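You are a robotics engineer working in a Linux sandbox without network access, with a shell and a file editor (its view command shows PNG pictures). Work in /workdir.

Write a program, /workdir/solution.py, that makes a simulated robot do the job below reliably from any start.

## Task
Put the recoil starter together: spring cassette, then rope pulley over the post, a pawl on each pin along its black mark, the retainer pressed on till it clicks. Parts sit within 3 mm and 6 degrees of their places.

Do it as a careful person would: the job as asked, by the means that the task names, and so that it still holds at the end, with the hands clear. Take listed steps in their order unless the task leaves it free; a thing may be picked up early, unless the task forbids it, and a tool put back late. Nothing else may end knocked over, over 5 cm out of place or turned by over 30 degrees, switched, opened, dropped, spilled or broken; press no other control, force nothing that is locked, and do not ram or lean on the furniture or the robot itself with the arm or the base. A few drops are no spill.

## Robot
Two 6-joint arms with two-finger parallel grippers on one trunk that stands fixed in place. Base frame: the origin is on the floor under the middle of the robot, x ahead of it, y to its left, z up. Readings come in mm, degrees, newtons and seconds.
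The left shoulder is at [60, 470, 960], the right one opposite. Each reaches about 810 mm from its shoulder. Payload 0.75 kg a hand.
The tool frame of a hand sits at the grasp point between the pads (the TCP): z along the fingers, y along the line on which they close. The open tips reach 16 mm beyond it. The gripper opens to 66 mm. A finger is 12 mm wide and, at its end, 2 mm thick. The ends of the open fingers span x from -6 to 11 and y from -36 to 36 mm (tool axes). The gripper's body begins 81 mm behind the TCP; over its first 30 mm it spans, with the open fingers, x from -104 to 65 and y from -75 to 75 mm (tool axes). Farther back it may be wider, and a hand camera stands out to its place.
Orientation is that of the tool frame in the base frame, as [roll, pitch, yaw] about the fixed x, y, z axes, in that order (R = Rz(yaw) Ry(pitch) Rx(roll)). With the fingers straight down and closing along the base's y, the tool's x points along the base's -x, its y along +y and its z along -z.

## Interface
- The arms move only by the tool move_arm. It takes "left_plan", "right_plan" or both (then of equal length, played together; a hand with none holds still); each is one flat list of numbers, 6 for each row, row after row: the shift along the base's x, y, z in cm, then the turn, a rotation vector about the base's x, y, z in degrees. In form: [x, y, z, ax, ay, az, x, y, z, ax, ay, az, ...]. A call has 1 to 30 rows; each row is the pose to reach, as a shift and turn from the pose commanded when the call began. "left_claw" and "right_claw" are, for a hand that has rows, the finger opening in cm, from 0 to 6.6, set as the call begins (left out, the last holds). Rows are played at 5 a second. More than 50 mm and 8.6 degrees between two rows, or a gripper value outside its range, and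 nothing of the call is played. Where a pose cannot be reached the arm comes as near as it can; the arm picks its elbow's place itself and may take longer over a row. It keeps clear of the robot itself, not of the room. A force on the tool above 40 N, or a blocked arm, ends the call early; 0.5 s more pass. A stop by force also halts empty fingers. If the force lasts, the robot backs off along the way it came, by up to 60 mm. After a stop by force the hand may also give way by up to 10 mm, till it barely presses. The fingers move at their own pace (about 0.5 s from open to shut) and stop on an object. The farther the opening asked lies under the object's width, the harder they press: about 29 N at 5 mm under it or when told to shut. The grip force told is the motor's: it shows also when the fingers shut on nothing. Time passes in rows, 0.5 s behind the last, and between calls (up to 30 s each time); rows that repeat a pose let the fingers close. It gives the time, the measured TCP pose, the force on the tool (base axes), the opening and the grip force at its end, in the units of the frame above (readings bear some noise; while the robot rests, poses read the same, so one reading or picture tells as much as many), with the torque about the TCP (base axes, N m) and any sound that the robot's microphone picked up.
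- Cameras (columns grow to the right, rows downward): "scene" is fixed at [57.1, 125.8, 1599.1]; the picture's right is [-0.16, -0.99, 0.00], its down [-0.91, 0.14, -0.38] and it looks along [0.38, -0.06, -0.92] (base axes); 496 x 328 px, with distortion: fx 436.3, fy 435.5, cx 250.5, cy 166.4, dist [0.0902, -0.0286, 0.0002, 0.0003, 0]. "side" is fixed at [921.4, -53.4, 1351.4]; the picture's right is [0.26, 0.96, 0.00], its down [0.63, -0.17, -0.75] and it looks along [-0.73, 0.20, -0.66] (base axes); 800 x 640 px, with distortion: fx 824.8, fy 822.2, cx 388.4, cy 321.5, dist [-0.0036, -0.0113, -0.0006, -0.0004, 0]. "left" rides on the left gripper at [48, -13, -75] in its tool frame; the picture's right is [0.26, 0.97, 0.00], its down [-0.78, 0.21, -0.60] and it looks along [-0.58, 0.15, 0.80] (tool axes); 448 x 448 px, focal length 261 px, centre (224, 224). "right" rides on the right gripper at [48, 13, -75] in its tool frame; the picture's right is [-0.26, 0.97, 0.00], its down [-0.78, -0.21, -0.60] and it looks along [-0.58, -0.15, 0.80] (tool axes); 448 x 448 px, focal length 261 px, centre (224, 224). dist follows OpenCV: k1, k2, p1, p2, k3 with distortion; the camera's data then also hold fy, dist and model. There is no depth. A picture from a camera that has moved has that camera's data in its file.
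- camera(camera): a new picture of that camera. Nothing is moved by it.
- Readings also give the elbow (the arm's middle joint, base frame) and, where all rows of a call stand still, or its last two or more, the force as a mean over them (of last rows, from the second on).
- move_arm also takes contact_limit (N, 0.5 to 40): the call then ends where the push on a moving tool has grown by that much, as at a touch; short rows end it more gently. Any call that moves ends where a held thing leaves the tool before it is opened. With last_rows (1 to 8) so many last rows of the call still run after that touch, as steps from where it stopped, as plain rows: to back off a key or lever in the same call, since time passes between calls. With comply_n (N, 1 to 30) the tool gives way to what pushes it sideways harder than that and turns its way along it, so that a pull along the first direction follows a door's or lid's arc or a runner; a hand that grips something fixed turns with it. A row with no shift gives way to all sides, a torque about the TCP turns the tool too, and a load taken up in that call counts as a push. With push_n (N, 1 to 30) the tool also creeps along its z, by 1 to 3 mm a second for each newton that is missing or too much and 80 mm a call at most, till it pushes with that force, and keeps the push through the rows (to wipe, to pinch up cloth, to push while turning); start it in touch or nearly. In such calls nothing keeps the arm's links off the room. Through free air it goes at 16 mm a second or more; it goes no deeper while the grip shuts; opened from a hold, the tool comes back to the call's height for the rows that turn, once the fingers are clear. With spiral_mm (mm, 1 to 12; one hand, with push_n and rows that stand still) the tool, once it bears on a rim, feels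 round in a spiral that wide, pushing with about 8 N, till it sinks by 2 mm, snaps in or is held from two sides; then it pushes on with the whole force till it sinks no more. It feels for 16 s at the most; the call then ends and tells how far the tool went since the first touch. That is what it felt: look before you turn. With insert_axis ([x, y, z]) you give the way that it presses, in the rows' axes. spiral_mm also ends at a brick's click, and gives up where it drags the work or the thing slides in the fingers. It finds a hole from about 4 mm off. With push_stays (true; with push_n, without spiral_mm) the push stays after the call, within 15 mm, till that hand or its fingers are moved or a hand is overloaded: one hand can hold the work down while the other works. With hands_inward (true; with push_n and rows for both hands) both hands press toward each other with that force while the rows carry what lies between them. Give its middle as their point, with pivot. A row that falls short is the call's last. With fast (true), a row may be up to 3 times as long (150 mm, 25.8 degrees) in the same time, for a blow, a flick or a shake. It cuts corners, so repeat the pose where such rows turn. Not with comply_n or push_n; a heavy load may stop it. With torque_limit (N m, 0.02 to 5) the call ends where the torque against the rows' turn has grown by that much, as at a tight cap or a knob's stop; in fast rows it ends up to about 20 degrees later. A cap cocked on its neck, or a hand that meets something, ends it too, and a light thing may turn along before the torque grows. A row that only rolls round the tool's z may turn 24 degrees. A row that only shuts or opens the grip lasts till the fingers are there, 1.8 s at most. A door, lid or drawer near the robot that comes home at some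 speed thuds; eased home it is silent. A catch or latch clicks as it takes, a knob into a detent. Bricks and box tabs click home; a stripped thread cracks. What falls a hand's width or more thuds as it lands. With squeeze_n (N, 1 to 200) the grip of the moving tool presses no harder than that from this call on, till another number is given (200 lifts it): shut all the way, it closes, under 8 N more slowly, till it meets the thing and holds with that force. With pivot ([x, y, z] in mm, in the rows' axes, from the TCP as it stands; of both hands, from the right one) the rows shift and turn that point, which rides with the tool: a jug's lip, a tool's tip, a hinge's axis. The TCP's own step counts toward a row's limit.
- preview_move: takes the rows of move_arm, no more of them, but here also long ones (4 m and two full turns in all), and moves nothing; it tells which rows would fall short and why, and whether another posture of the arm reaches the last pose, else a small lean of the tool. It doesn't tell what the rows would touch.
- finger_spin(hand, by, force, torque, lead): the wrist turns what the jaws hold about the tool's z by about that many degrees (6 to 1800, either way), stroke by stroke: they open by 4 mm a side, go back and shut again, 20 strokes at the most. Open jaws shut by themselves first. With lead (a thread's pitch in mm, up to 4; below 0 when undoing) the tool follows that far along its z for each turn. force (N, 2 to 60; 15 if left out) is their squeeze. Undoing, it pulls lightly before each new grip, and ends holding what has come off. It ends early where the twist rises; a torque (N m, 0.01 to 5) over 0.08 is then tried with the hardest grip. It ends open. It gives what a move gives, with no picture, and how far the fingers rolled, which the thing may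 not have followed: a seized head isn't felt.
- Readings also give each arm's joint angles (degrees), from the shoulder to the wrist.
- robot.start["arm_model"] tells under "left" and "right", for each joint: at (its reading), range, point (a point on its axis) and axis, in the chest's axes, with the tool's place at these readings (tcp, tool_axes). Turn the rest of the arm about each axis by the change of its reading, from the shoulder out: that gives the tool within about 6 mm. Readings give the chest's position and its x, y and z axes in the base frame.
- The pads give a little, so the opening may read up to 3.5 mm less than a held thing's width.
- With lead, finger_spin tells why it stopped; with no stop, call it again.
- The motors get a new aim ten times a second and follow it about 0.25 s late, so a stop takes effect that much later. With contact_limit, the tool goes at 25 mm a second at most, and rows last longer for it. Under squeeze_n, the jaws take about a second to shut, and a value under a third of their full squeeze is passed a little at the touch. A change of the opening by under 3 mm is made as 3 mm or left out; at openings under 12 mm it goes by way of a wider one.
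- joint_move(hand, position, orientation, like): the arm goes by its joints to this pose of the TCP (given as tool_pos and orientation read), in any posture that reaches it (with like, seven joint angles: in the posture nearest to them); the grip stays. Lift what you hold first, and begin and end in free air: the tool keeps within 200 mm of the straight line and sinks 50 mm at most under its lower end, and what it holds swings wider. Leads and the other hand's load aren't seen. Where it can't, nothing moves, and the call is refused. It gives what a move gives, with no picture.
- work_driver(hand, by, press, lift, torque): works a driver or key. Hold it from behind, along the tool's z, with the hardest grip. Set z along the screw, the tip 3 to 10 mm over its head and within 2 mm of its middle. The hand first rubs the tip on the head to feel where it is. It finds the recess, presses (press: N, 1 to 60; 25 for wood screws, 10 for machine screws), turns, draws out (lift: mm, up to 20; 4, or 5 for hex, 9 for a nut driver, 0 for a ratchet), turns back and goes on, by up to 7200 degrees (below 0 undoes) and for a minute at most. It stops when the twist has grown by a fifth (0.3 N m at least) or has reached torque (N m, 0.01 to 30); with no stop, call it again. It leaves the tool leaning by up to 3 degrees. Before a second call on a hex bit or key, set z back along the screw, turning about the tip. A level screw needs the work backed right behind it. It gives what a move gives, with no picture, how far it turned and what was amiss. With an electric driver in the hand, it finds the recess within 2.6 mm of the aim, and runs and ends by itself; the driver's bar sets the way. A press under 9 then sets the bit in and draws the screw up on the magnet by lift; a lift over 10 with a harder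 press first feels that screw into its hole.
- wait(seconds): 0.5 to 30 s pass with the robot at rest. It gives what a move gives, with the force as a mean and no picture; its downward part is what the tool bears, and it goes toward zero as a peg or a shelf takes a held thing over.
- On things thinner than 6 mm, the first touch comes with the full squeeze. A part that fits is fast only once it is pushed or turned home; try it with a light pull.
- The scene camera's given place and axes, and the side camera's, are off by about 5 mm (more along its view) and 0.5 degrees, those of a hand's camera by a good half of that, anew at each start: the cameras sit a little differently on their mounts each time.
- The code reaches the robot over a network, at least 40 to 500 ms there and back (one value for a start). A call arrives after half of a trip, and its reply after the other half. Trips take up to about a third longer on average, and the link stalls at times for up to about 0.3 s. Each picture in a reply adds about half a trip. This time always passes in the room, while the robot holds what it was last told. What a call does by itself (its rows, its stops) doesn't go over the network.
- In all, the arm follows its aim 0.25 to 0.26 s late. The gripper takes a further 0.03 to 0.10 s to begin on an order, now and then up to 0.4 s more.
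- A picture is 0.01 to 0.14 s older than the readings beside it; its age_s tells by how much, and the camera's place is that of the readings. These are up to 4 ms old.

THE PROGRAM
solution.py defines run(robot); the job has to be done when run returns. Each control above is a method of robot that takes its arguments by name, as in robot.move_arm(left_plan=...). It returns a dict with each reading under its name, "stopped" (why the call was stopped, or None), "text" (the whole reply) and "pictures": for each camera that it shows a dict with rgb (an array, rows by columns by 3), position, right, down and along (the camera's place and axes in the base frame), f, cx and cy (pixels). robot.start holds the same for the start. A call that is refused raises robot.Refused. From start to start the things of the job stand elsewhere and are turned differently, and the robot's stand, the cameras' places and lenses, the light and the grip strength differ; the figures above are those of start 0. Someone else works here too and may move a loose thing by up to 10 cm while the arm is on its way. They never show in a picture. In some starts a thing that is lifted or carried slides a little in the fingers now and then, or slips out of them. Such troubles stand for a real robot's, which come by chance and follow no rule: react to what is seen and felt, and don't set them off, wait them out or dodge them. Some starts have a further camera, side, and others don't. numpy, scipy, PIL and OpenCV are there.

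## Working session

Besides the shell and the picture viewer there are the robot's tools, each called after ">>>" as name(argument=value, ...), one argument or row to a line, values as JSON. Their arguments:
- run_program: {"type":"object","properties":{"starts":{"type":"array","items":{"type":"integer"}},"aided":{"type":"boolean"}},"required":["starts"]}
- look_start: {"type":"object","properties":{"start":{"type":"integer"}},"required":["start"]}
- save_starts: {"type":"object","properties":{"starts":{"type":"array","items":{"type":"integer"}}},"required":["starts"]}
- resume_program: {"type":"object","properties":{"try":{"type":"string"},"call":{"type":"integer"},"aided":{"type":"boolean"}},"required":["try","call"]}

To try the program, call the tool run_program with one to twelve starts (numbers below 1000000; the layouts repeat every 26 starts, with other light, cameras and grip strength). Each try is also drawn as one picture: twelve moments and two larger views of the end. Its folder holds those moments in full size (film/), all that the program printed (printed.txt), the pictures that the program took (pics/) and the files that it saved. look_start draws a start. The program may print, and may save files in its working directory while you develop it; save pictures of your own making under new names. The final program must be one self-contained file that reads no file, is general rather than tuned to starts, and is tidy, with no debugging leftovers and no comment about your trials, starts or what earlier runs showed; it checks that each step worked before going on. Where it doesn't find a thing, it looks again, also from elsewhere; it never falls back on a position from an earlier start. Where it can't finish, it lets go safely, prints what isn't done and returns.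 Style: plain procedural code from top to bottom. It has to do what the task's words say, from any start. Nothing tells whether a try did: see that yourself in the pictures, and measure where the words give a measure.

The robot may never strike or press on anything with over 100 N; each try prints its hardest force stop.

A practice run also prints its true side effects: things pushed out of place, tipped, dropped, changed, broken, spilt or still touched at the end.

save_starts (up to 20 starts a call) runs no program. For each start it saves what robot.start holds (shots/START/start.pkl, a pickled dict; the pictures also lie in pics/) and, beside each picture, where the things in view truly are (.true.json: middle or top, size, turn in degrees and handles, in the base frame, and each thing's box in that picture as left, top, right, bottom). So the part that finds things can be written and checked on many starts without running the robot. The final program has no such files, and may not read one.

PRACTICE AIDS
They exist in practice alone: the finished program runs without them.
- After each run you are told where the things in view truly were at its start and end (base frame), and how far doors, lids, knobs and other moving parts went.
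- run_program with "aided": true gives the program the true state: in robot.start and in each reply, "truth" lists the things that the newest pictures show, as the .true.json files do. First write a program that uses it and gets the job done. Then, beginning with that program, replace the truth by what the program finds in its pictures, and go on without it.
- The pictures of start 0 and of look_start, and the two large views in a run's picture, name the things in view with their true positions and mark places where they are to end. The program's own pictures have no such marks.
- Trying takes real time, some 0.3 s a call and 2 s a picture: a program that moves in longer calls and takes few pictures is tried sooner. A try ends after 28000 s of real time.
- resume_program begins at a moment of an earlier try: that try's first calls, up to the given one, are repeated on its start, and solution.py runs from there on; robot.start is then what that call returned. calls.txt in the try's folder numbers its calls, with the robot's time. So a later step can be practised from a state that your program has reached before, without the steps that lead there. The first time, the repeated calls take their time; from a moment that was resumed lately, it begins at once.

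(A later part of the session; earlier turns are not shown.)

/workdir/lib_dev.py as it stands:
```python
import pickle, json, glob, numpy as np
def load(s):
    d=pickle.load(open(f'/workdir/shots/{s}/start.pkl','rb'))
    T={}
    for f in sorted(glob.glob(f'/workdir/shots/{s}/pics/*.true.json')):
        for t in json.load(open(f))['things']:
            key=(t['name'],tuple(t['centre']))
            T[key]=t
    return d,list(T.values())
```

View /workdir/pics/m_scene0.png

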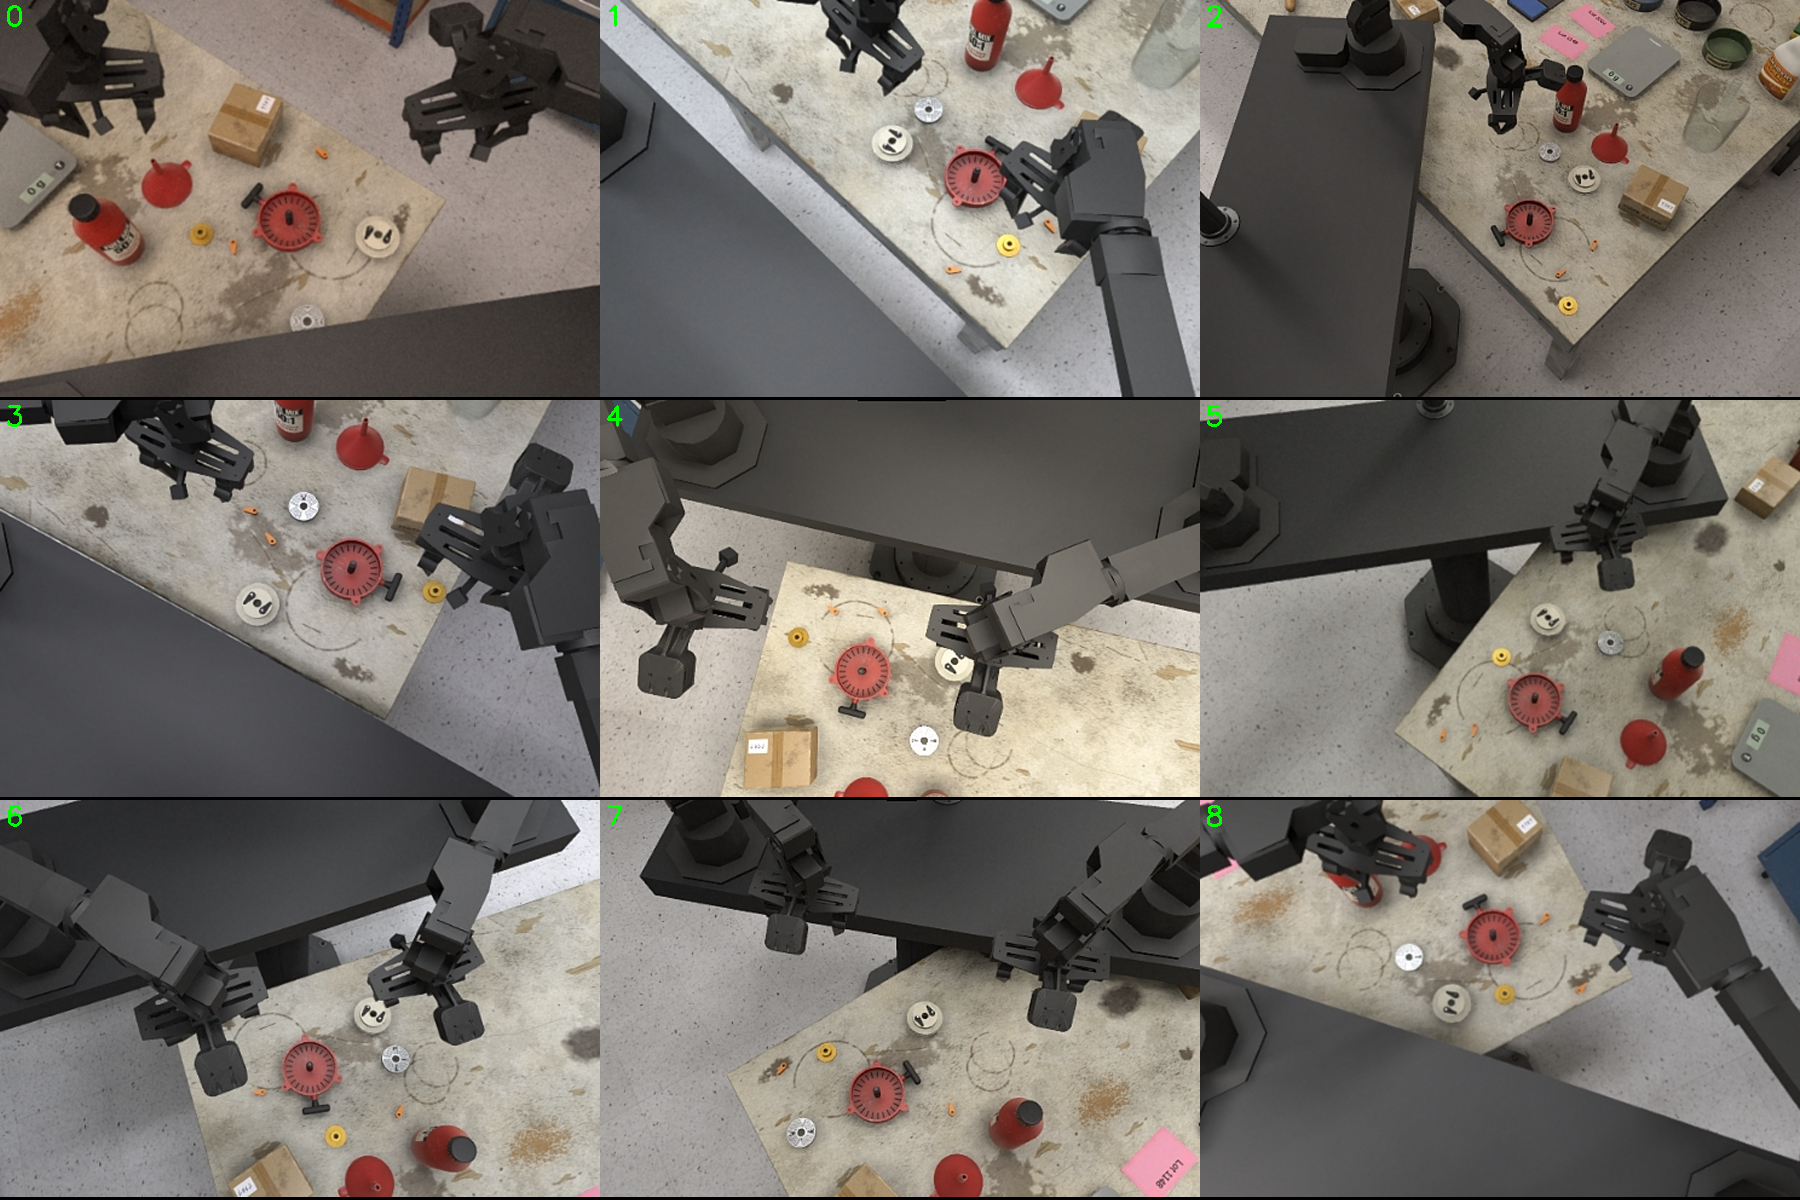

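View /workdir/pics/m_scene1.png

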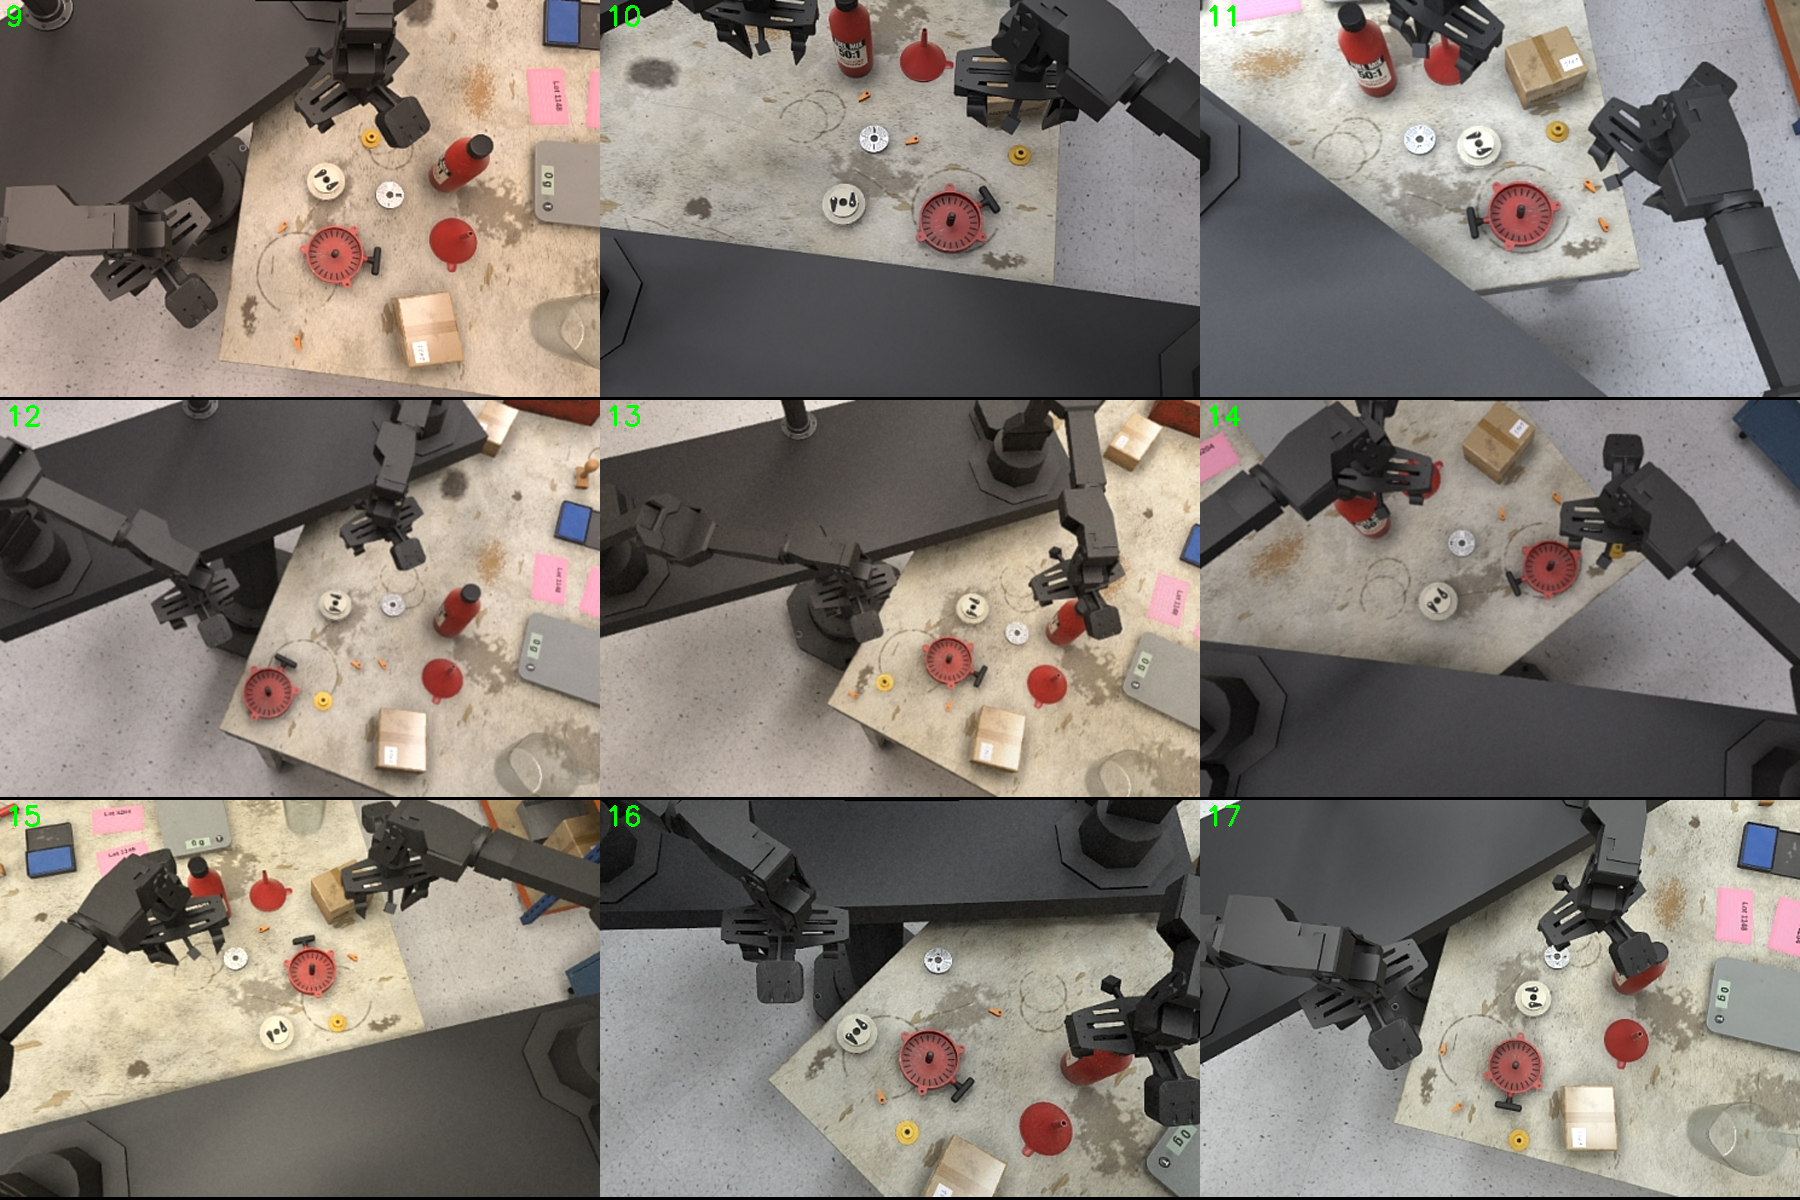

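View /workdir/pics/m_scene2.png

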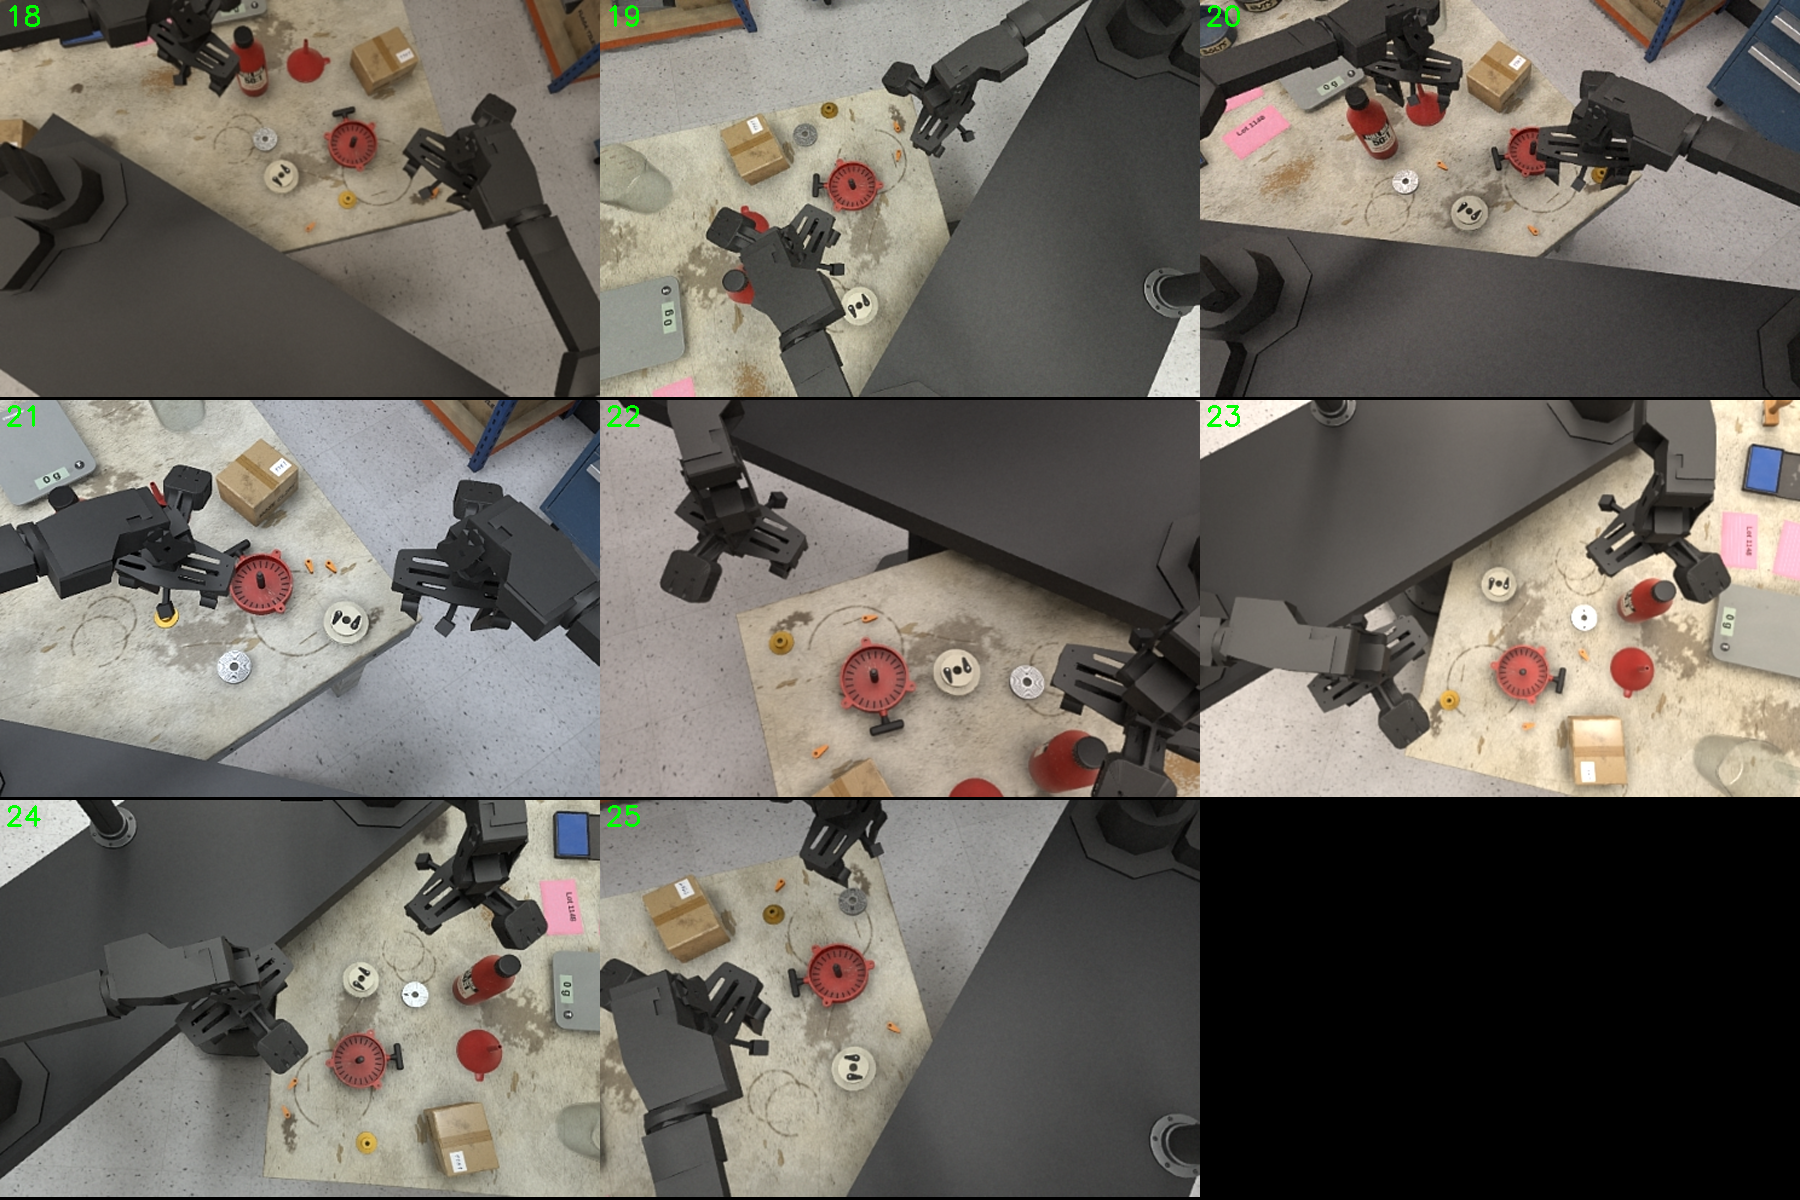

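```bash
cd /workdir; cat > base_dev.py <<'E'
import numpy as np, pickle, cv2
from scipy.spatial.transform import Rotation as Rot
def Rof(r,h): return Rot.from_euler('xyz',r[h+'_orientation'],degrees=True).as_matrix()
def Pof(r,h): return np.array(r[h+'_tool_pos'],float)
def down(yaw,tilt=0):
    # yaw 0: camera toward the robot; tilt: lean about tool y
    return Rot.from_euler('z',yaw,degrees=True).as_matrix()@np.diag([-1.,1,-1])@Rot.from_euler('y',tilt,degrees=True).as_matrix()
class S: pass
def rel(robot,h,d,rv=(0,0,0),step=40,astep=8,n=None,**k):
    d=np.array(d,float); rv=np.array(rv,float)
    if n is None: n=int(max(1,np.ceil(np.linalg.norm(d)/step),np.ceil(np.linalg.norm(rv)/astep)))
    rows=[]
    for i in range(1,n+1): rows+=list(d*i/n/10)+list(rv*i/n)
    S.r=robot.move_arm(**{h+'_plan':[float(x) for x in rows]},**k)
    return S.r
def goto(robot,h,p,R,it=1,**k):
    for i in range(it):
        d=np.array(p)-Pof(S.r,h); rv=Rot.from_matrix(R@Rof(S.r,h).T).as_rotvec(degrees=True)
        rel(robot,h,d,rv,**k)
    return S.r
def show(tag,h):
    r=S.r
    print(tag,'t',r['time'],r[h+'_tool_pos'],r[h+'_orientation'],'F',r[h+'_force'],'w',r[h+'_gripper_width'],r[h+'_gripper_force'],r['stopped'],list(r.get('pictures',{})))
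E
cat base_dev.py > solution.py; cat >> solution.py <<'E'
def run(robot):
    S.r=robot.start
    T=robot.start['truth']
    print(type(T)); print(str(T)[:1500])
    pos={'housing':[396,106],'pulley':[334,-50],'pawl':[516,18],'ret':[391,256],'cas':[209,95]}
    log=[]
    def snap(name,h):
        r=robot.camera(camera=h); log.append((name,S.r,r)); 
    h='right'
    goto(robot,h,[334,-50,850],down(0),it=2); show('a',h); print(S.r['text'])
    for nm,z in (('pulley',770),('housing',790),('pawl',740)):
        p=pos[nm]
        goto(robot,h,p+[830],down(0))
        goto(robot,h,p+[z],down(0),it=2); show(nm,h); snap(nm,h)
        goto(robot,h,p+[z+10],down(90),it=2); show(nm,h); snap(nm+'90',h)
        goto(robot,h,p+[830],down(0))
    goto(robot,h,[335,-250,950],down(0))
    h='left'
    goto(robot,h,[380,220,950],down(0))
    p=pos['ret']
    goto(robot,h,p+[750],down(0),it=2); show('ret',h); snap('ret',h)
    goto(robot,h,[300,150,850],down(0))
    goto(robot,h,[260,95,800],down(0),it=2); show('cas',h); snap('cas',h)
    print(log[-1][2]['text'], log[-1][2].keys())
    pickle.dump(log,open('log.pkl','wb'))
E
```

```text
(no output)
```

>>> run_program(
  starts=[0],
  aided=true,
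)

```text
start 0: the program ran to its end; ended at 38 s after 35 calls; force stops 0; side effects: none; picture: runs/003_start0/film.png
truly, at the start (base frame, mm): starter housing middle [396.0, 106.0, 729.0], turned -44.0 degrees; spring cassette middle [209.0, 95.0, 707.0], turned 83.0 degrees; rope pulley middle [334.0, -50.0, 718.0], turned -137.0 degrees; starter pawl middle [357.0, 202.0, 706.0], turned 88.0 degrees; starter pawl middle [516.0, 18.0, 706.0], turned -47.0 degrees; retainer middle [391.0, 256.0, 709.0], turned 139.0 degrees; fuel bottle cap middle [389.0, 389.0, 886.0], turned -45.0 degrees; fuel bottle middle [389.0, 389.0, 797.0], turned -45.0 degrees; funnel middle [502.0, 304.0, 752.0], turned -45.0 degrees; hose clips carton middle [580.0, 148.0, 737.0], turned -31.0 degrees; parts scale tare button middle [558.0, 494.0, 721.0], slid to -0.0 (shut 0.0, open 2.0); measuring jug middle [742.0, 361.0, 774.0], turned 55.0 degrees
truly, at the end (base frame, mm): starter housing middle [396.0, 106.0, 729.0], turned -44.0 degrees; spring cassette middle [209.0, 95.0, 707.0], turned 83.0 degrees; rope pulley middle [334.0, -50.0, 718.0], turned -137.0 degrees; starter pawl middle [357.0, 202.0, 706.0], turned 88.0 degrees; starter pawl middle [516.0, 18.0, 706.0], turned -47.0 degrees; retainer middle [391.0, 256.0, 709.0], turned 139.0 degrees; fuel bottle middle [389.0, 389.0, 797.0], turned -45.0 degrees; funnel middle [502.0, 304.0, 752.0], turned -45.0 degrees; hose clips carton middle [580.0, 148.0, 737.0], turned -31.0 degrees; fuel bottle cap middle [389.0, 389.0, 886.0], turned -45.0 degrees
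truly, parts that move: parts scale tare button slides from 0 (shut) to 2 (open) mm: -0 at the start, -0 to -0 on the way, -0 at the end
 -47.0, 'tilt': 0, 'foot_top_z': [702.0, 711.0]}, {'name': 'retainer', 'centre': [391.0, 256.0, 709.0], 'size': [42.0, 40.0, 14.0], 'yaw': 139.0, 'tilt': 0, 'foot_top_z': [702.0, 716.0]}, {'name': 'fuel bottle cap', 'centre': [389.0, 389.0, 886.0], 'size': [38.0, 38.0, 20.0], 'yaw': -45.0, 'tilt': 0, 'foot_top_z': [876.0, 896.0]}, {'name': 'fuel bottle', 'centre': [389.0, 389.0, 797.0], 'size': [72.0, 71.0, 190.0], 'yaw': -45.0, 'tilt': 0, 'foot_top_z': [702.0, 892.0]}, {'name': 'funnel', 'centre': [502.0, 304.0, 752.0], 'size': [108.0, 92.0, 100.0], 'yaw': -45.0, 'tilt': 0, 'foot_top_z': [702.0, 802.0]}, {'name': 'hose clips carton', 'centre': [580.0, 148.0, 737.0], 'size': [120.0, 100.0, 70.0], 'yaw': -31.0, 'tilt': 0, 'foot_top_z': [702.0, 772.0]}, {'name': 'parts scale tare button', 'centre': [558.0, 494.0, 721.0], 'handl
a t 2.6 [332.9, -53.3, 844.7] [-179.4, -0.3, 179.7] F [-5.9, -9.6, 1.2] w 65.9 0.0 None []
time: 2.6
left_tool_pos: [422.9, 299.1, 1035.3]
left_orientation: [179.7, -1.1, 179.9]
left_force: [-1.5, 0.4, 0.0]
left_ft_torque: [-0.04, -0.07, 0.05]
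left_gripper_width: 65.9
left_gripper_force: 0.0
left_joint angles: [25.1, 8.9, 0.0, 83.3, 0.2, 88.9, 24.9]
left_elbow: [155.1, 424.9, 1247.1]
right_tool_pos: [332.9, -53.3, 844.7]
right_orientation: [-179.4, -0.3, 179.7]
right_force: [-5.9, -9.6, 1.2]
right_ft_torque: [0.06, 0.01, 0.07]
right_gripper_width: 65.9
right_gripper_force: 0.0
right_joint angles: [56.8, 36.5, 0.0, 77.4, 0.0, 66.9, 57.0]
right_elbow: [184.0, -281.0, 1165.8]
right joints allow a turn about the tool's z of: [110.0, -230.0]
chest position: [-0.0, -0.0, 960.0]
chest axes: [[1.0, 0.0, 0.0], [0.0, 1.0, 0.0], [0.0, 0.0, 1.0]]
pulley t 5.5 [333.2, -49.5, 768.3] [179.9, 0.1, 180.0] F [0.5, 1.3, 3.8] w 65.9 0.1 None []
pulley t 9.9 [332.4, -50.4, 774.5] [179.4, -0.6, -89.4] F [4.6, 7.3, -3.3] w 65.9 0.0 None []
housing t 16.5 [374.7, 42.8, 837.1] [-179.5, 1.3, 179.7] F [-1.4, -3.9, 2.0] w 65.9 0.1 None []
housing t 18.8 [374.5, 45.1, 834.5] [-179.9, 1.2, -176.2] F [-2.0, -4.9, 1.0] w 65.9 0.1 None []
pawl t 22.7 [384.0, 41.8, 826.8] [179.6, 1.2, -175.9] F [-2.4, -3.1, 2.2] w 65.9 0.1 None []
pawl t 24.8 [393.9, 35.8, 809.5] [179.5, 0.8, -168.5] F [4.2, 8.4, -1.9] w 65.9 0.0 None []
ret t 32.9 [387.6, 257.8, 747.2] [179.5, -0.7, 179.9] F [-5.0, 2.3, 3.0] w 65.9 0.1 None []
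cas t 37.1 [259.8, 93.2, 800.2] [-179.8, 0.3, -179.9] F [-3.1, 5.1, 1.1] w 65.9 0.1 None []
taken dict_keys(['stopped', 'text', 'taken', 'truth', 'pictures'])
```

```bash
cd /workdir; ls runs/003_start0 runs/003_start0/*; cut -c1-260 runs/003_start0/calls.txt | head -40; python3 -c "
import pickle
L=pickle.load(open('runs/003_start0/log.pkl','rb'))
print(L[2][1]['text'])
print(L[0][2]['pictures']['right'].keys())
"
```

```text
runs/003_start0/calls.txt
runs/003_start0/film.png
runs/003_start0/log.pkl
runs/003_start0/printed.txt
runs/003_start0/solution.py

runs/003_start0:
calls.txt
film
film.png
log.pkl
pics
printed.txt
solution.py

runs/003_start0/film:
00_0s.png
01_5s.png
02_5s.png
03_13s.png
04_19s.png
05_19s.png
06_24s.png
07_24s.png
08_30s.png
09_36s.png
10_36s.png
11_38s.png

runs/003_start0/pics:
000_left.json
000_left.png
000_right.json
000_right.png
000_scene.json
000_scene.png
000_side.json
000_side.png
007_right.json
007_right.png
010_right.json
010_right.png
016_right.json
016_right.png
020_right.json
020_right.png
025_right.json
025_right.png
029_right.json
029_right.png
036_left.json
036_left.png
041_left.json
041_left.png
1 1.7 s move_arm
2 2.6 s move_arm
3 3.5 s move_arm
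4 4.5 s move_arm
5 5.5 s move_arm
6 5.7 s camera
7 8.9 s move_arm
8 9.9 s move_arm
9 10.1 s camera
10 13.3 s move_arm
11 14.7 s move_arm
12 15.6 s move_arm
13 16.5 s move_arm
14 16.7 s camera
15 17.9 s move_arm
16 18.8 s move_arm
17 19.0 s camera
18 20.0 s move_arm
19 20.9 s move_arm
20 21.8 s move_arm
21 22.7 s move_arm
22 22.9 s camera
23 23.9 s move_arm
24 24.8 s move_arm
25 25.0 s camera
26 26.0 s move_arm
27 28.6 s move_arm
28 30.1 s move_arm
29 32.0 s move_arm
30 32.9 s move_arm
31 33.1 s camera
32 34.9 s move_arm
33 36.2 s move_arm
34 37.1 s move_arm
35 37.3 s camera
time: 16.5
left_tool_pos: [423.2, 299.4, 1035.5]
left_orientation: [179.7, -1.1, 179.9]
left_force: [-0.1, 0.0, -1.1]
left_ft_torque: [0.03, -0.05, 0.02]
left_gripper_width: 65.9
left_gripper_force: 0.1
left_joint angles: [25.0, 9.0, 0.0, 83.3, 0.3, 89.0, 24.9]
left_elbow: [156.0, 425.0, 1247.0]
right_tool_pos: [374.7, 42.8, 837.1]
right_orientation: [-179.5, 1.3, 179.7]
right_force: [-1.4, -3.9, 2.0]
right_ft_torque: [-0.03, -0.04, 0.12]
right_gripper_width: 65.9
right_gripper_force: 0.1
right_joint angles: [58.9, 70.3, 0.0, 13.7, -1.3, 95.8, 59.1]
right_elbow: [216.1, -211.2, 1005.0]
right hand out of reach, approached as far as the arm can: row 1 (row 1: joint 2 at its end (1 is at the shoulder); short by 26.0 mm and 0.0 degrees)
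right joints allow a turn about the tool's z of: [110.0, -230.0]
chest position: [-0.0, -0.0, 960.0]
chest axes: [[1.0, 0.0, 0.0], [0.0, 1.0, 0.0], [0.0, 0.0, 1.0]]
dict_keys(['position', 'right', 'down', 'along', 'f', 'cx', 'cy', 'age_s', 'rgb'])
```

```bash
cd /workdir; cat > mont.py <<'E'
import sys,cv2,numpy as np
def mont(ims,out,cols=3,scale=1,labels=None):
    ims=[cv2.resize(i,None,fx=scale,fy=scale,interpolation=cv2.INTER_CUBIC) if scale!=1 else i.copy() for i in ims]
    h=max(i.shape[0] for i in ims); w=max(i.shape[1] for i in ims)
    rows=(len(ims)+cols-1)//cols
    M=np.zeros((h*rows,w*cols,3),np.uint8)
    for k,i in enumerate(ims):
        if labels: cv2.putText(i,str(labels[k]),(4,16),0,0.5,(0,255,0),1)
        M[k//cols*h:k//cols*h+i.shape[0],k%cols*w:k%cols*w+i.shape[1]]=i
    cv2.imwrite(out,M)
if __name__=='__main__':
    out,cols,scale=sys.argv[1],int(sys.argv[2]),float(sys.argv[3])
    mont([cv2.imread(f) for f in sys.argv[4:]],out,cols,scale,[f.split('/')[-1] for f in sys.argv[4:]])
E
P=runs/003_start0/pics; python3 mont.py pics/m.png 2 1.6 $P/007_right.png $P/016_right.png $P/036_left.png $P/041_left.png
```

```text
(no output)
```

View /workdir/pics/m.png

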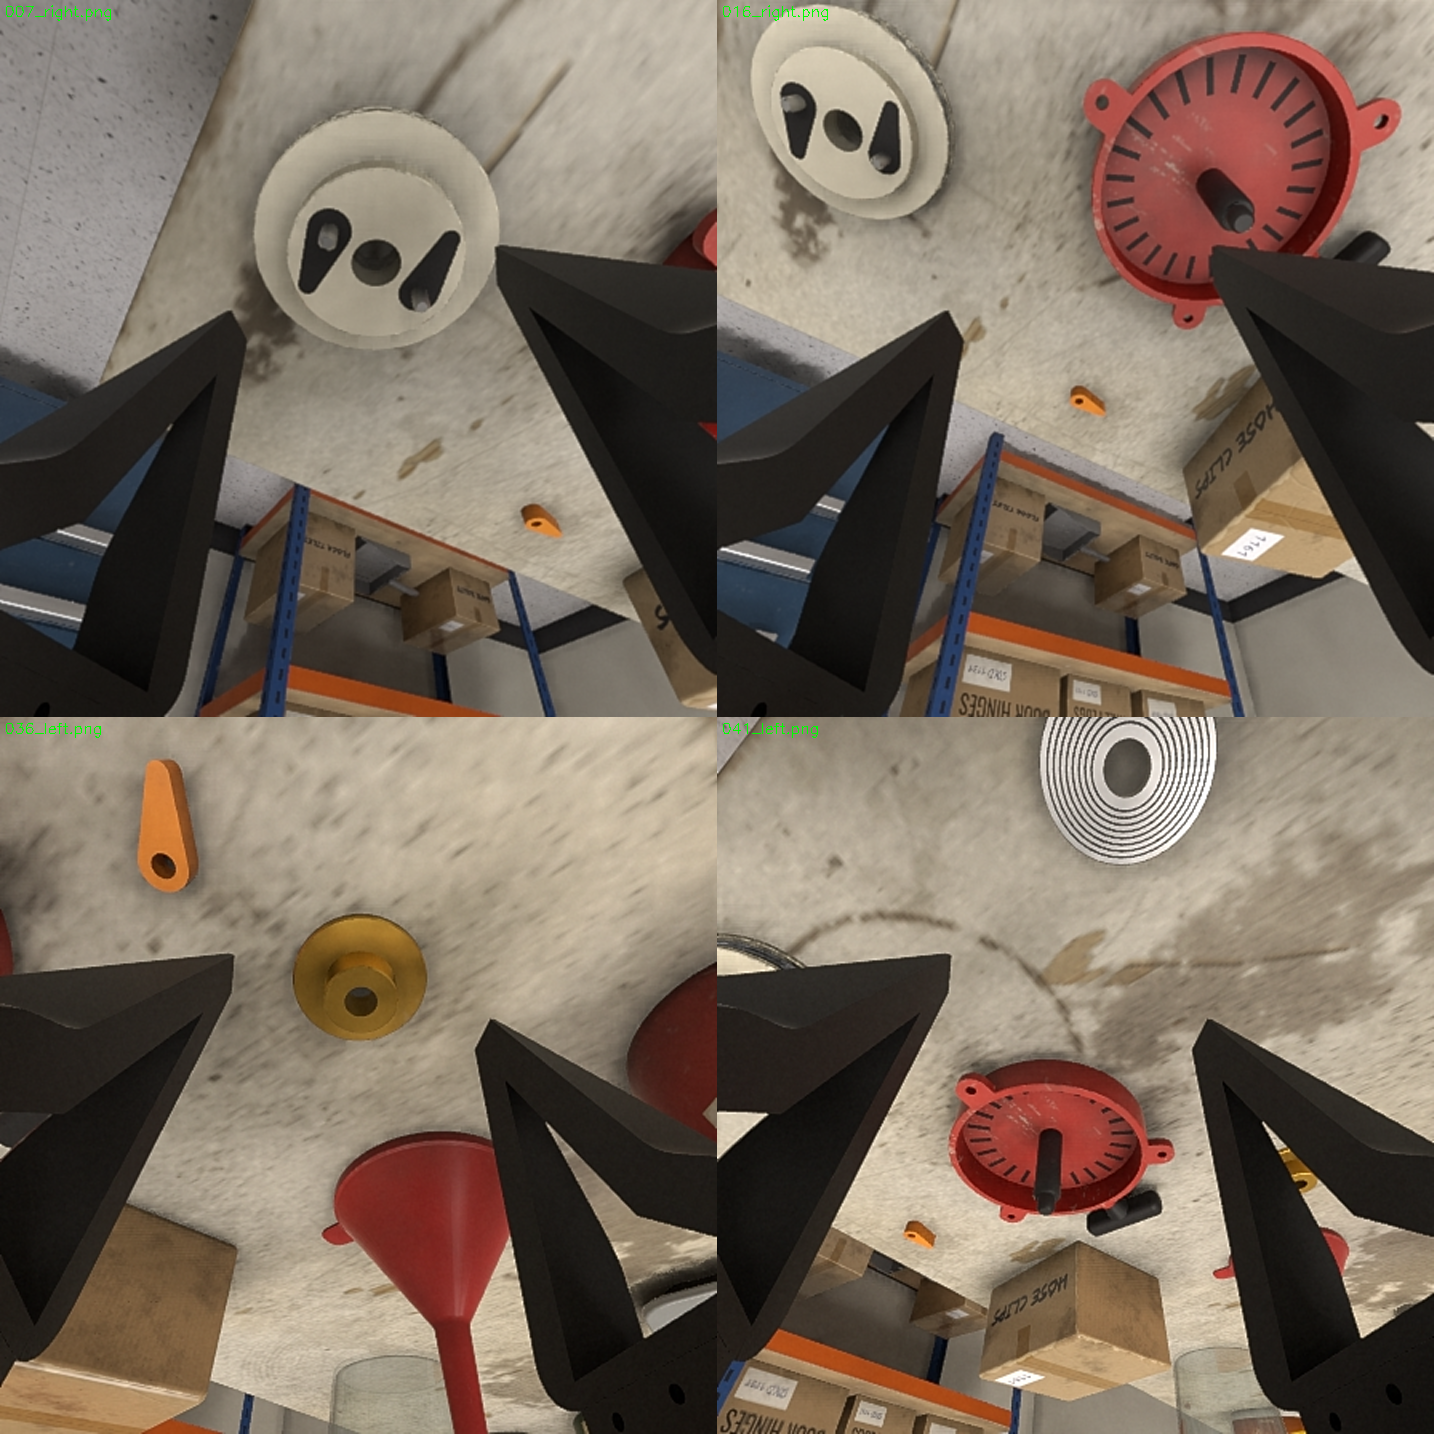

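```bash
cd /workdir; python3 -c "
from lib_dev import *
from scipy.spatial.transform import Rotation as Rot
np.set_printoptions(precision=4,suppress=True)
for s in (0,2,10):
  d,T=load(s)
  for h in ('left','right'):
    m=d['arm_model'][h]
    ax=np.array(m['axis']);pt=np.array(m['point']);at=np.array(m['at'])
    # bring to zero pose
    pts=list(pt)+[np.array(m['tcp'])]; axs=list(ax); Rt=np.array(m['tool_axes']).T
    for i in range(7):
        if i==2: continue
        R=Rot.from_rotvec(-axs[i]/np.linalg.norm(axs[i])*at[i],degrees=True).as_matrix()
        for j in range(i+1,8): pts[j]=pts[i]+R@(pts[j]-pts[i])
        for j in range(i+1,7): axs[j]=R@axs[j]
        Rt=R@Rt
    print(s,h,at); print(np.round(pts,1).tolist()); print(np.round(axs,3).tolist()); print(np.round(Rt,3).tolist())
"
```

```text
0 left [25.1   8.93  0.   83.35  0.08 88.81 24.92]
[[60.0, 470.0, -48.0], [60.0, 470.0, 0.0], [60.0, 470.0, 0.0], [119.6, 470.0, 300.0], [119.5, 470.0, 499.9], [119.6, 470.0, 600.0], [119.6, 469.9, 704.7], [119.5, 470.0, 799.7]]
[[0.0, 0.0, -1.0], [-0.0, 1.0, 0.0], [0.0, 0.0, 0.0], [-0.0, 1.0, 0.0], [-0.0, -0.0, -1.0], [-0.0, 1.0, -0.0], [0.0, 0.0, -1.0]]
[[1.0, 0.001, -0.001], [-0.001, 1.0, -0.0], [0.001, 0.0, 1.0]]
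0 right [52.72 20.22  0.   69.81  0.05 91.25 52.32]
[[60.0, -470.0, -48.1], [60.0, -470.0, 0.0], [60.0, -470.0, 0.0], [119.6, -470.0, 300.0], [119.6, -470.0, 499.9], [119.6, -470.0, 600.0], [119.6, -470.0, 704.8], [119.5, -470.1, 799.7]]
[[0.0, 0.0, 1.0], [-0.0, 1.0, 0.0], [0.0, 0.0, 0.0], [-0.0, 1.0, 0.0], [-0.0, -0.0, 1.0], [-0.0, 1.0, -0.0], [0.0, 0.0, 1.0]]
[[1.0, -0.001, -0.001], [0.001, 1.0, -0.0], [0.001, -0.0, 1.0]]
2 left [41.64 12.82  0.   88.96  0.01 79.54 41.51]
[[60.0, 470.0, -48.0], [60.0, 470.0, 0.0], [60.0, 470.0, 0.0], [119.5, 470.0, 300.0], [119.5, 470.0, 500.0], [119.6, 470.0, 600.0], [119.5, 470.0, 704.7], [119.5, 470.0, 799.7]]
[[0.0, 0.0, -1.0], [-0.0, 1.0, 0.0], [0.0, 0.0, 0.0], [-0.0, 1.0, 0.0], [-0.0, -0.0, -1.0], [0.0, 1.0, -0.0], [-0.0, -0.0, -1.0]]
[[1.0, 0.001, -0.001], [-0.001, 1.0, 0.0], [0.001, 0.0, 1.0]]
2 right [-32.96  25.28   0.    79.85  -0.01  76.88 -32.74]
[[60.0, -470.0, -48.1], [60.0, -470.0, -0.0], [60.0, -470.0, -0.0], [119.6, -470.0, 300.0], [119.6, -469.9, 500.0], [119.5, -469.9, 599.9], [119.5, -470.0, 704.7], [119.4, -470.0, 799.7]]
[[0.0, 0.0, 1.0], [0.0, 1.0, 0.0], [0.0, 0.0, 0.0], [0.0, 1.0, -0.0], [-0.0, 0.0, 1.0], [0.0, 1.0, -0.0], [-0.0, 0.0, 1.0]]
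[[1.0, -0.001, -0.001], [0.001, 1.0, 0.0], [0.001, -0.0, 1.0]]
10 left [31.76 23.1   0.   81.4   0.12 76.81 31.51]
[[60.0, 470.0, -48.1], [60.0, 470.0, -0.0], [60.0, 470.0, -0.0], [119.6, 470.0, 300.0], [119.6, 470.0, 500.0], [119.7, 470.0, 600.0], [119.6, 470.0, 704.7], [119.6, 470.0, 799.7]]
[[0.0, 0.0, -1.0], [-0.0, 1.0, 0.0], [0.0, 0.0, 0.0], [-0.0, 1.0, -0.0], [-0.0, -0.0, -1.0], [-0.0, 1.0, -0.0], [-0.0, 0.0, -1.0]]
[[1.0, 0.001, -0.001], [-0.001, 1.0, -0.0], [0.001, -0.0, 1.0]]
10 right [52.23 17.83  0.   70.56  0.07 92.91 51.83]
[[60.0, -470.0, -48.0], [60.0, -470.0, -0.0], [60.0, -470.0, -0.0], [119.5, -470.0, 300.0], [119.5, -470.0, 500.1], [119.6, -470.0, 600.0], [119.5, -470.0, 704.8], [119.4, -470.0, 799.8]]
[[0.0, 0.0, 1.0], [-0.0, 1.0, 0.0], [0.0, 0.0, 0.0], [-0.0, 1.0, -0.0], [-0.0, -0.0, 1.0], [-0.0, 1.0, 0.0], [-0.0, -0.0, 1.0]]
[[1.0, -0.001, -0.001], [0.001, 1.0, 0.0], [0.001, 0.0, 1.0]]
```

```bash
cd /workdir; cat > base_dev.py <<'E'
import numpy as np, pickle, cv2
from scipy.spatial.transform import Rotation as Rot
SH={'left':np.array([60.,470,960]),'right':np.array([60.,-470,960])}
SG={'left':np.array([-1,1,1,-1,1,-1.]),'right':np.ones(6)}
def rz(a): a=np.radians(a);c,s=np.cos(a),np.sin(a);return np.array([[c,-s,0],[s,c,0],[0,0,1]])
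def ry(a): a=np.radians(a);c,s=np.cos(a),np.sin(a);return np.array([[c,0,s],[0,1,0],[-s,0,c]])
def fk(h,q):
    R=rz(q[0])@ry(q[1]); p=SH[h]+R@[59.55,0,300]
    R=R@ry(q[2]); p=p+R@[0,0,300]
    R=R@rz(q[3])@ry(q[4])@rz(q[5])
    return p+R@[0,0,199.7],R
LO=np.array([-175,-104,2,-175,-105,-175.]);HI=np.array([175,70,178,175,126,175.])
def ik(h,p,R):
    w=np.array(p)-R[:,2]*199.7-SH[h]
    q1=np.degrees(np.arctan2(w[1],w[0])); r=np.hypot(w[0],w[1]); D=np.hypot(r,w[2]); a=np.hypot(59.55,300); b=300
    c=(D*D-a*a-b*b)/(2*a*b)
    if abs(c)>1: return None
    e=np.arccos(c); off=np.degrees(np.arctan2(59.55,300))
    q2=np.degrees(np.arctan2(r,w[2])-np.arctan2(b*np.sin(e),a+b*np.cos(e)))-off
    q3=np.degrees(e)+off
    M=(rz(q1)@ry(q2+q3)).T@R
    return np.array([q1,q2,q3,np.degrees(np.arctan2(M[1,2],M[0,2])),np.degrees(np.arccos(np.clip(M[2,2],-1,1))),np.degrees(np.arctan2(M[2,1],-M[2,0]))])
def ok(h,p,R,m=2):
    q=ik(h,p,R); return q is not None and (q>LO+m).all() and (q<HI-m).all() and abs(q[3])<80 and q[4]>12
def Qof(r,h): return np.array(r[h+'_joint angles'])[[0,1,3,4,5,6]]*SG[h]
def Rof(r,h): return Rot.from_euler('xyz',r[h+'_orientation'],degrees=True).as_matrix()
def Pof(r,h): return np.array(r[h+'_tool_pos'],float)
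def down(yaw,tilt=0): return rz(yaw)@ry(180-tilt)
class S: cmd={}; log=[]
def init(robot):
    S.r=robot.start; S.robot=robot
    for h in SH: S.cmd[h]=(Pof(S.r,h),Rof(S.r,h))
def play(h,poses,**k):
    p0,R0=S.cmd[h]; rows=[]
    for p,R in poses: rows+=list((p-p0)/10)+list(Rot.from_matrix(R@R0.T).as_rotvec(degrees=True))
    S.r=S.robot.move_arm(**{h+'_plan':[float(x) for x in rows]},**k)
    S.cmd[h]=poses[-1]
    if S.r['stopped'] or 'out of reach' in S.r['text']: print('!!',S.r['stopped'],[l for l in S.r['text'].split('\n') if ' hand ' in l]); S.cmd[h]=(Pof(S.r,h),Rof(S.r,h))
    S.log.append(('move',h,poses[-1],k,{a:b for a,b in S.r.items() if a!='pictures'}))
    return S.r
def goto(h,p,R,step=40,astep=7,**k):
    p=np.array(p,float); p0,R0=S.cmd[h]
    q0,q1=ik(h,p0,R0),ik(h,p,R)
    n=int(max(1,np.ceil(np.linalg.norm(p-p0)/step),np.ceil(np.abs(q1-q0).sum()/astep/1.3)))
    while True:
        poses=[]
        for i in range(1,n+1):
            Ri=fk(h,q0+(q1-q0)*i/n)[1]; poses.append((p0+(p-p0)*i/n,Ri))
        Rs=[R0]+[x[1] for x in poses]
        if max(Rot.from_matrix(a@b.T).magnitude() for a,b in zip(Rs,Rs[1:]))<np.radians(8.3): break
        n+=1
    for i in range(0,n,20): play(h,poses[i:i+20],**k)
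    return S.r
def show(tag,h):
    r=S.r
    print(tag,'t',r['time'],r[h+'_tool_pos'],r[h+'_orientation'],'F',r[h+'_force'],'w',r[h+'_gripper_width'],r[h+'_gripper_force'],r['stopped'])
def snap(name,c):
    r=S.robot.camera(camera=c); S.log.append(('pic',name,c,{a:b for a,b in S.r.items() if a!='pictures'},r['pictures'][c],r.get('truth'))); return r['pictures'][c]
def radial(h,p): return np.degrees(np.arctan2(p[1]-SH[h][1],p[0]-SH[h][0]))
CAM={'left':np.array([48,-13,-75.]),'right':np.array([48,13,-75.])}
ALONG={'left':np.array([-.58,.15,.8]),'right':np.array([-.58,-.15,.8])}
def aim(h,t,R,dist): return np.array(t)-R@ALONG[h]*dist-R@CAM[h]
def park(h):
    s=1 if h=='left' else -1
    p=S.cmd[h][0].copy(); p[2]=1060; goto(h,p,S.cmd[h][1]); goto(h,[380,s*560,1080],down(0))
E
cat base_dev.py > solution.py; cat >> solution.py <<'E'
def run(robot):
    init(robot)
    def views(h,nm,t,top,clear):
        for tilt,dy in ((-35,0),(0,-80),(0,0),(0,80),(35,0),(55,0)):
            R=down(radial(h,t)+dy,tilt)
            for dist in range(110,330,5):
                p=aim(h,t,R,dist)
                low=min((p+R@v)[2] for v in ([0,0,16],[75,0,-75],[65,0,-115],[-104,0,-81]))
                if low>clear and ok(h,p,R): break
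            else: print('no',nm,tilt,dy); continue
            pc=S.cmd[h][0].copy(); pc[2]=max(pc[2],830); goto(h,pc,S.cmd[h][1])
            pu=p.copy(); pu[2]=max(p[2],830); goto(h,pu,R); goto(h,p,R); snap(f'{nm}_{tilt}_{dy}',h); show(nm,h)
    park('left')
    views('right','housing',[310,-70,735],757,775)
    views('right','ret',[441,-186,709],716,770)
    park('right')
    goto('left',[330,130,950],down(-45))
    views('left','pulley',[299,122,725],734,755)
    views('left','cas',[437,88,709],712,755)
    views('left','pawl',[443,17,708],712,750)
    pickle.dump(S.log,open('log.pkl','wb'))
E
```

```text
(no output)
```

>>> run_program(
  starts=[10],
  aided=true,
)

```text
start 10: the program ran to its end; ended at 126 s after 79 calls; force stops 0; side effects: none; picture: runs/004_start10/film.png
truly, at the start (base frame, mm): starter housing middle [298.0, -79.0, 729.0], turned -142.0 degrees; spring cassette middle [437.0, 88.0, 707.0], turned 24.0 degrees; rope pulley middle [299.0, 122.0, 718.0], turned -94.0 degrees; starter pawl middle [525.0, 122.0, 706.0], turned 49.0 degrees; starter pawl middle [443.0, 17.0, 706.0], turned 31.0 degrees; retainer middle [441.0, -186.0, 709.0], turned 103.0 degrees; fuel bottle cap middle [600.0, 150.0, 886.0], turned -90.0 degrees; fuel bottle middle [600.0, 150.0, 797.0], turned -90.0 degrees; funnel middle [620.0, 10.0, 752.0], turned -90.0 degrees; hose clips carton middle [565.0, -155.0, 737.0], turned -76.0 degrees; index card middle [800.0, 350.0, 703.0], turned -84.0 degrees
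truly, at the end (base frame, mm): starter housing middle [298.0, -79.0, 729.0], turned -142.0 degrees; spring cassette middle [437.0, 88.0, 707.0], turned 24.0 degrees; rope pulley middle [299.0, 122.0, 718.0], turned -94.0 degrees; starter pawl middle [525.0, 122.0, 706.0], turned 49.0 degrees; starter pawl middle [443.0, 17.0, 706.0], turned 31.0 degrees; retainer middle [441.0, -186.0, 709.0], turned 103.0 degrees; fuel bottle middle [600.0, 150.0, 797.0], turned -90.0 degrees; funnel middle [620.0, 10.0, 752.0], turned -90.0 degrees; fuel bottle cap middle [600.0, 150.0, 886.0], turned -90.0 degrees; hose clips carton middle [565.0, -155.0, 737.0], turned -76.0 degrees
housing t 11.4 [299.9, -72.0, 793.6] [179.2, -34.8, -122.7] F [-0.2, 0.1, 2.0] w 66.1 0.0 None
housing t 19.4 [269.8, -43.3, 798.7] [179.6, 0.8, 158.4] F [0.6, 0.4, 2.3] w 66.1 0.0 None
housing t 25.0 [273.2, -105.1, 799.0] [178.9, 0.2, -122.3] F [-0.2, 1.2, 2.0] w 66.1 0.1 None
housing t 30.3 [334.2, -111.5, 798.6] [178.5, 0.8, -42.0] F [-0.5, -0.1, 2.8] w 66.1 0.0 None
no housing 35 0
no housing 55 0
ret t 39.1 [425.7, -179.3, 793.5] [178.8, -34.7, -142.7] F [2.6, 1.4, 2.4] w 66.1 0.0 None
ret t 47.3 [403.8, -131.3, 797.0] [179.6, 0.9, 136.8] F [1.8, 1.4, 3.0] w 66.1 0.0 None
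ret t 53.1 [377.4, -211.5, 796.7] [178.9, 0.3, -143.2] F [0.5, 1.6, 1.5] w 66.1 0.1 None
ret t 58.6 [453.3, -251.2, 797.1] [178.2, 1.0, -63.4] F [1.1, 1.3, 2.2] w 66.1 0.0 None
no ret 35 0
no ret 55 0
pulley t 73.8 [291.0, 125.3, 776.3] [-179.3, -34.3, 124.9] F [0.3, -0.3, 1.5] w 66.1 0.0 None
pulley t 81.8 [320.8, 158.0, 782.3] [-178.8, 0.9, 44.3] F [-0.3, 0.4, 2.9] w 66.1 0.0 None
pulley t 87.0 [269.2, 152.6, 783.3] [-179.2, 0.6, 124.7] F [0.9, -1.7, 2.5] w 66.1 0.1 None
pulley t 92.3 [268.3, 95.6, 781.1] [-179.8, 0.9, -155.4] F [0.3, -1.5, 1.9] w 66.1 0.1 None
no pulley 35 0
no pulley 55 0
no cas -35 0
cas t 101.5 [454.2, 138.3, 776.8] [-178.5, 0.9, 54.8] F [0.4, -1.1, 2.2] w 66.1 0.2 None
cas t 106.8 [392.7, 118.3, 780.3] [-179.3, 0.3, 134.5] F [0.4, 0.3, 2.7] w 66.1 0.1 None
cas t 112.6 [403.7, 48.8, 780.1] [179.7, 1.0, -145.4] F [1.0, -0.6, 1.5] w 66.1 0.1 None
no cas 35 0
no cas 55 0
no pawl -35 0
pawl t 120.7 [462.8, 62.6, 772.3] [-178.4, 1.0, 50.3] F [-0.3, -1.6, 1.8] w 66.1 0.0 None
pawl t 126.3 [403.2, 50.1, 772.3] [-179.4, 0.4, 130.1] F [1.5, -0.8, 2.8] w 66.1 0.1 None
no pawl 0 80
no pawl 35 0
no pawl 55 0
```

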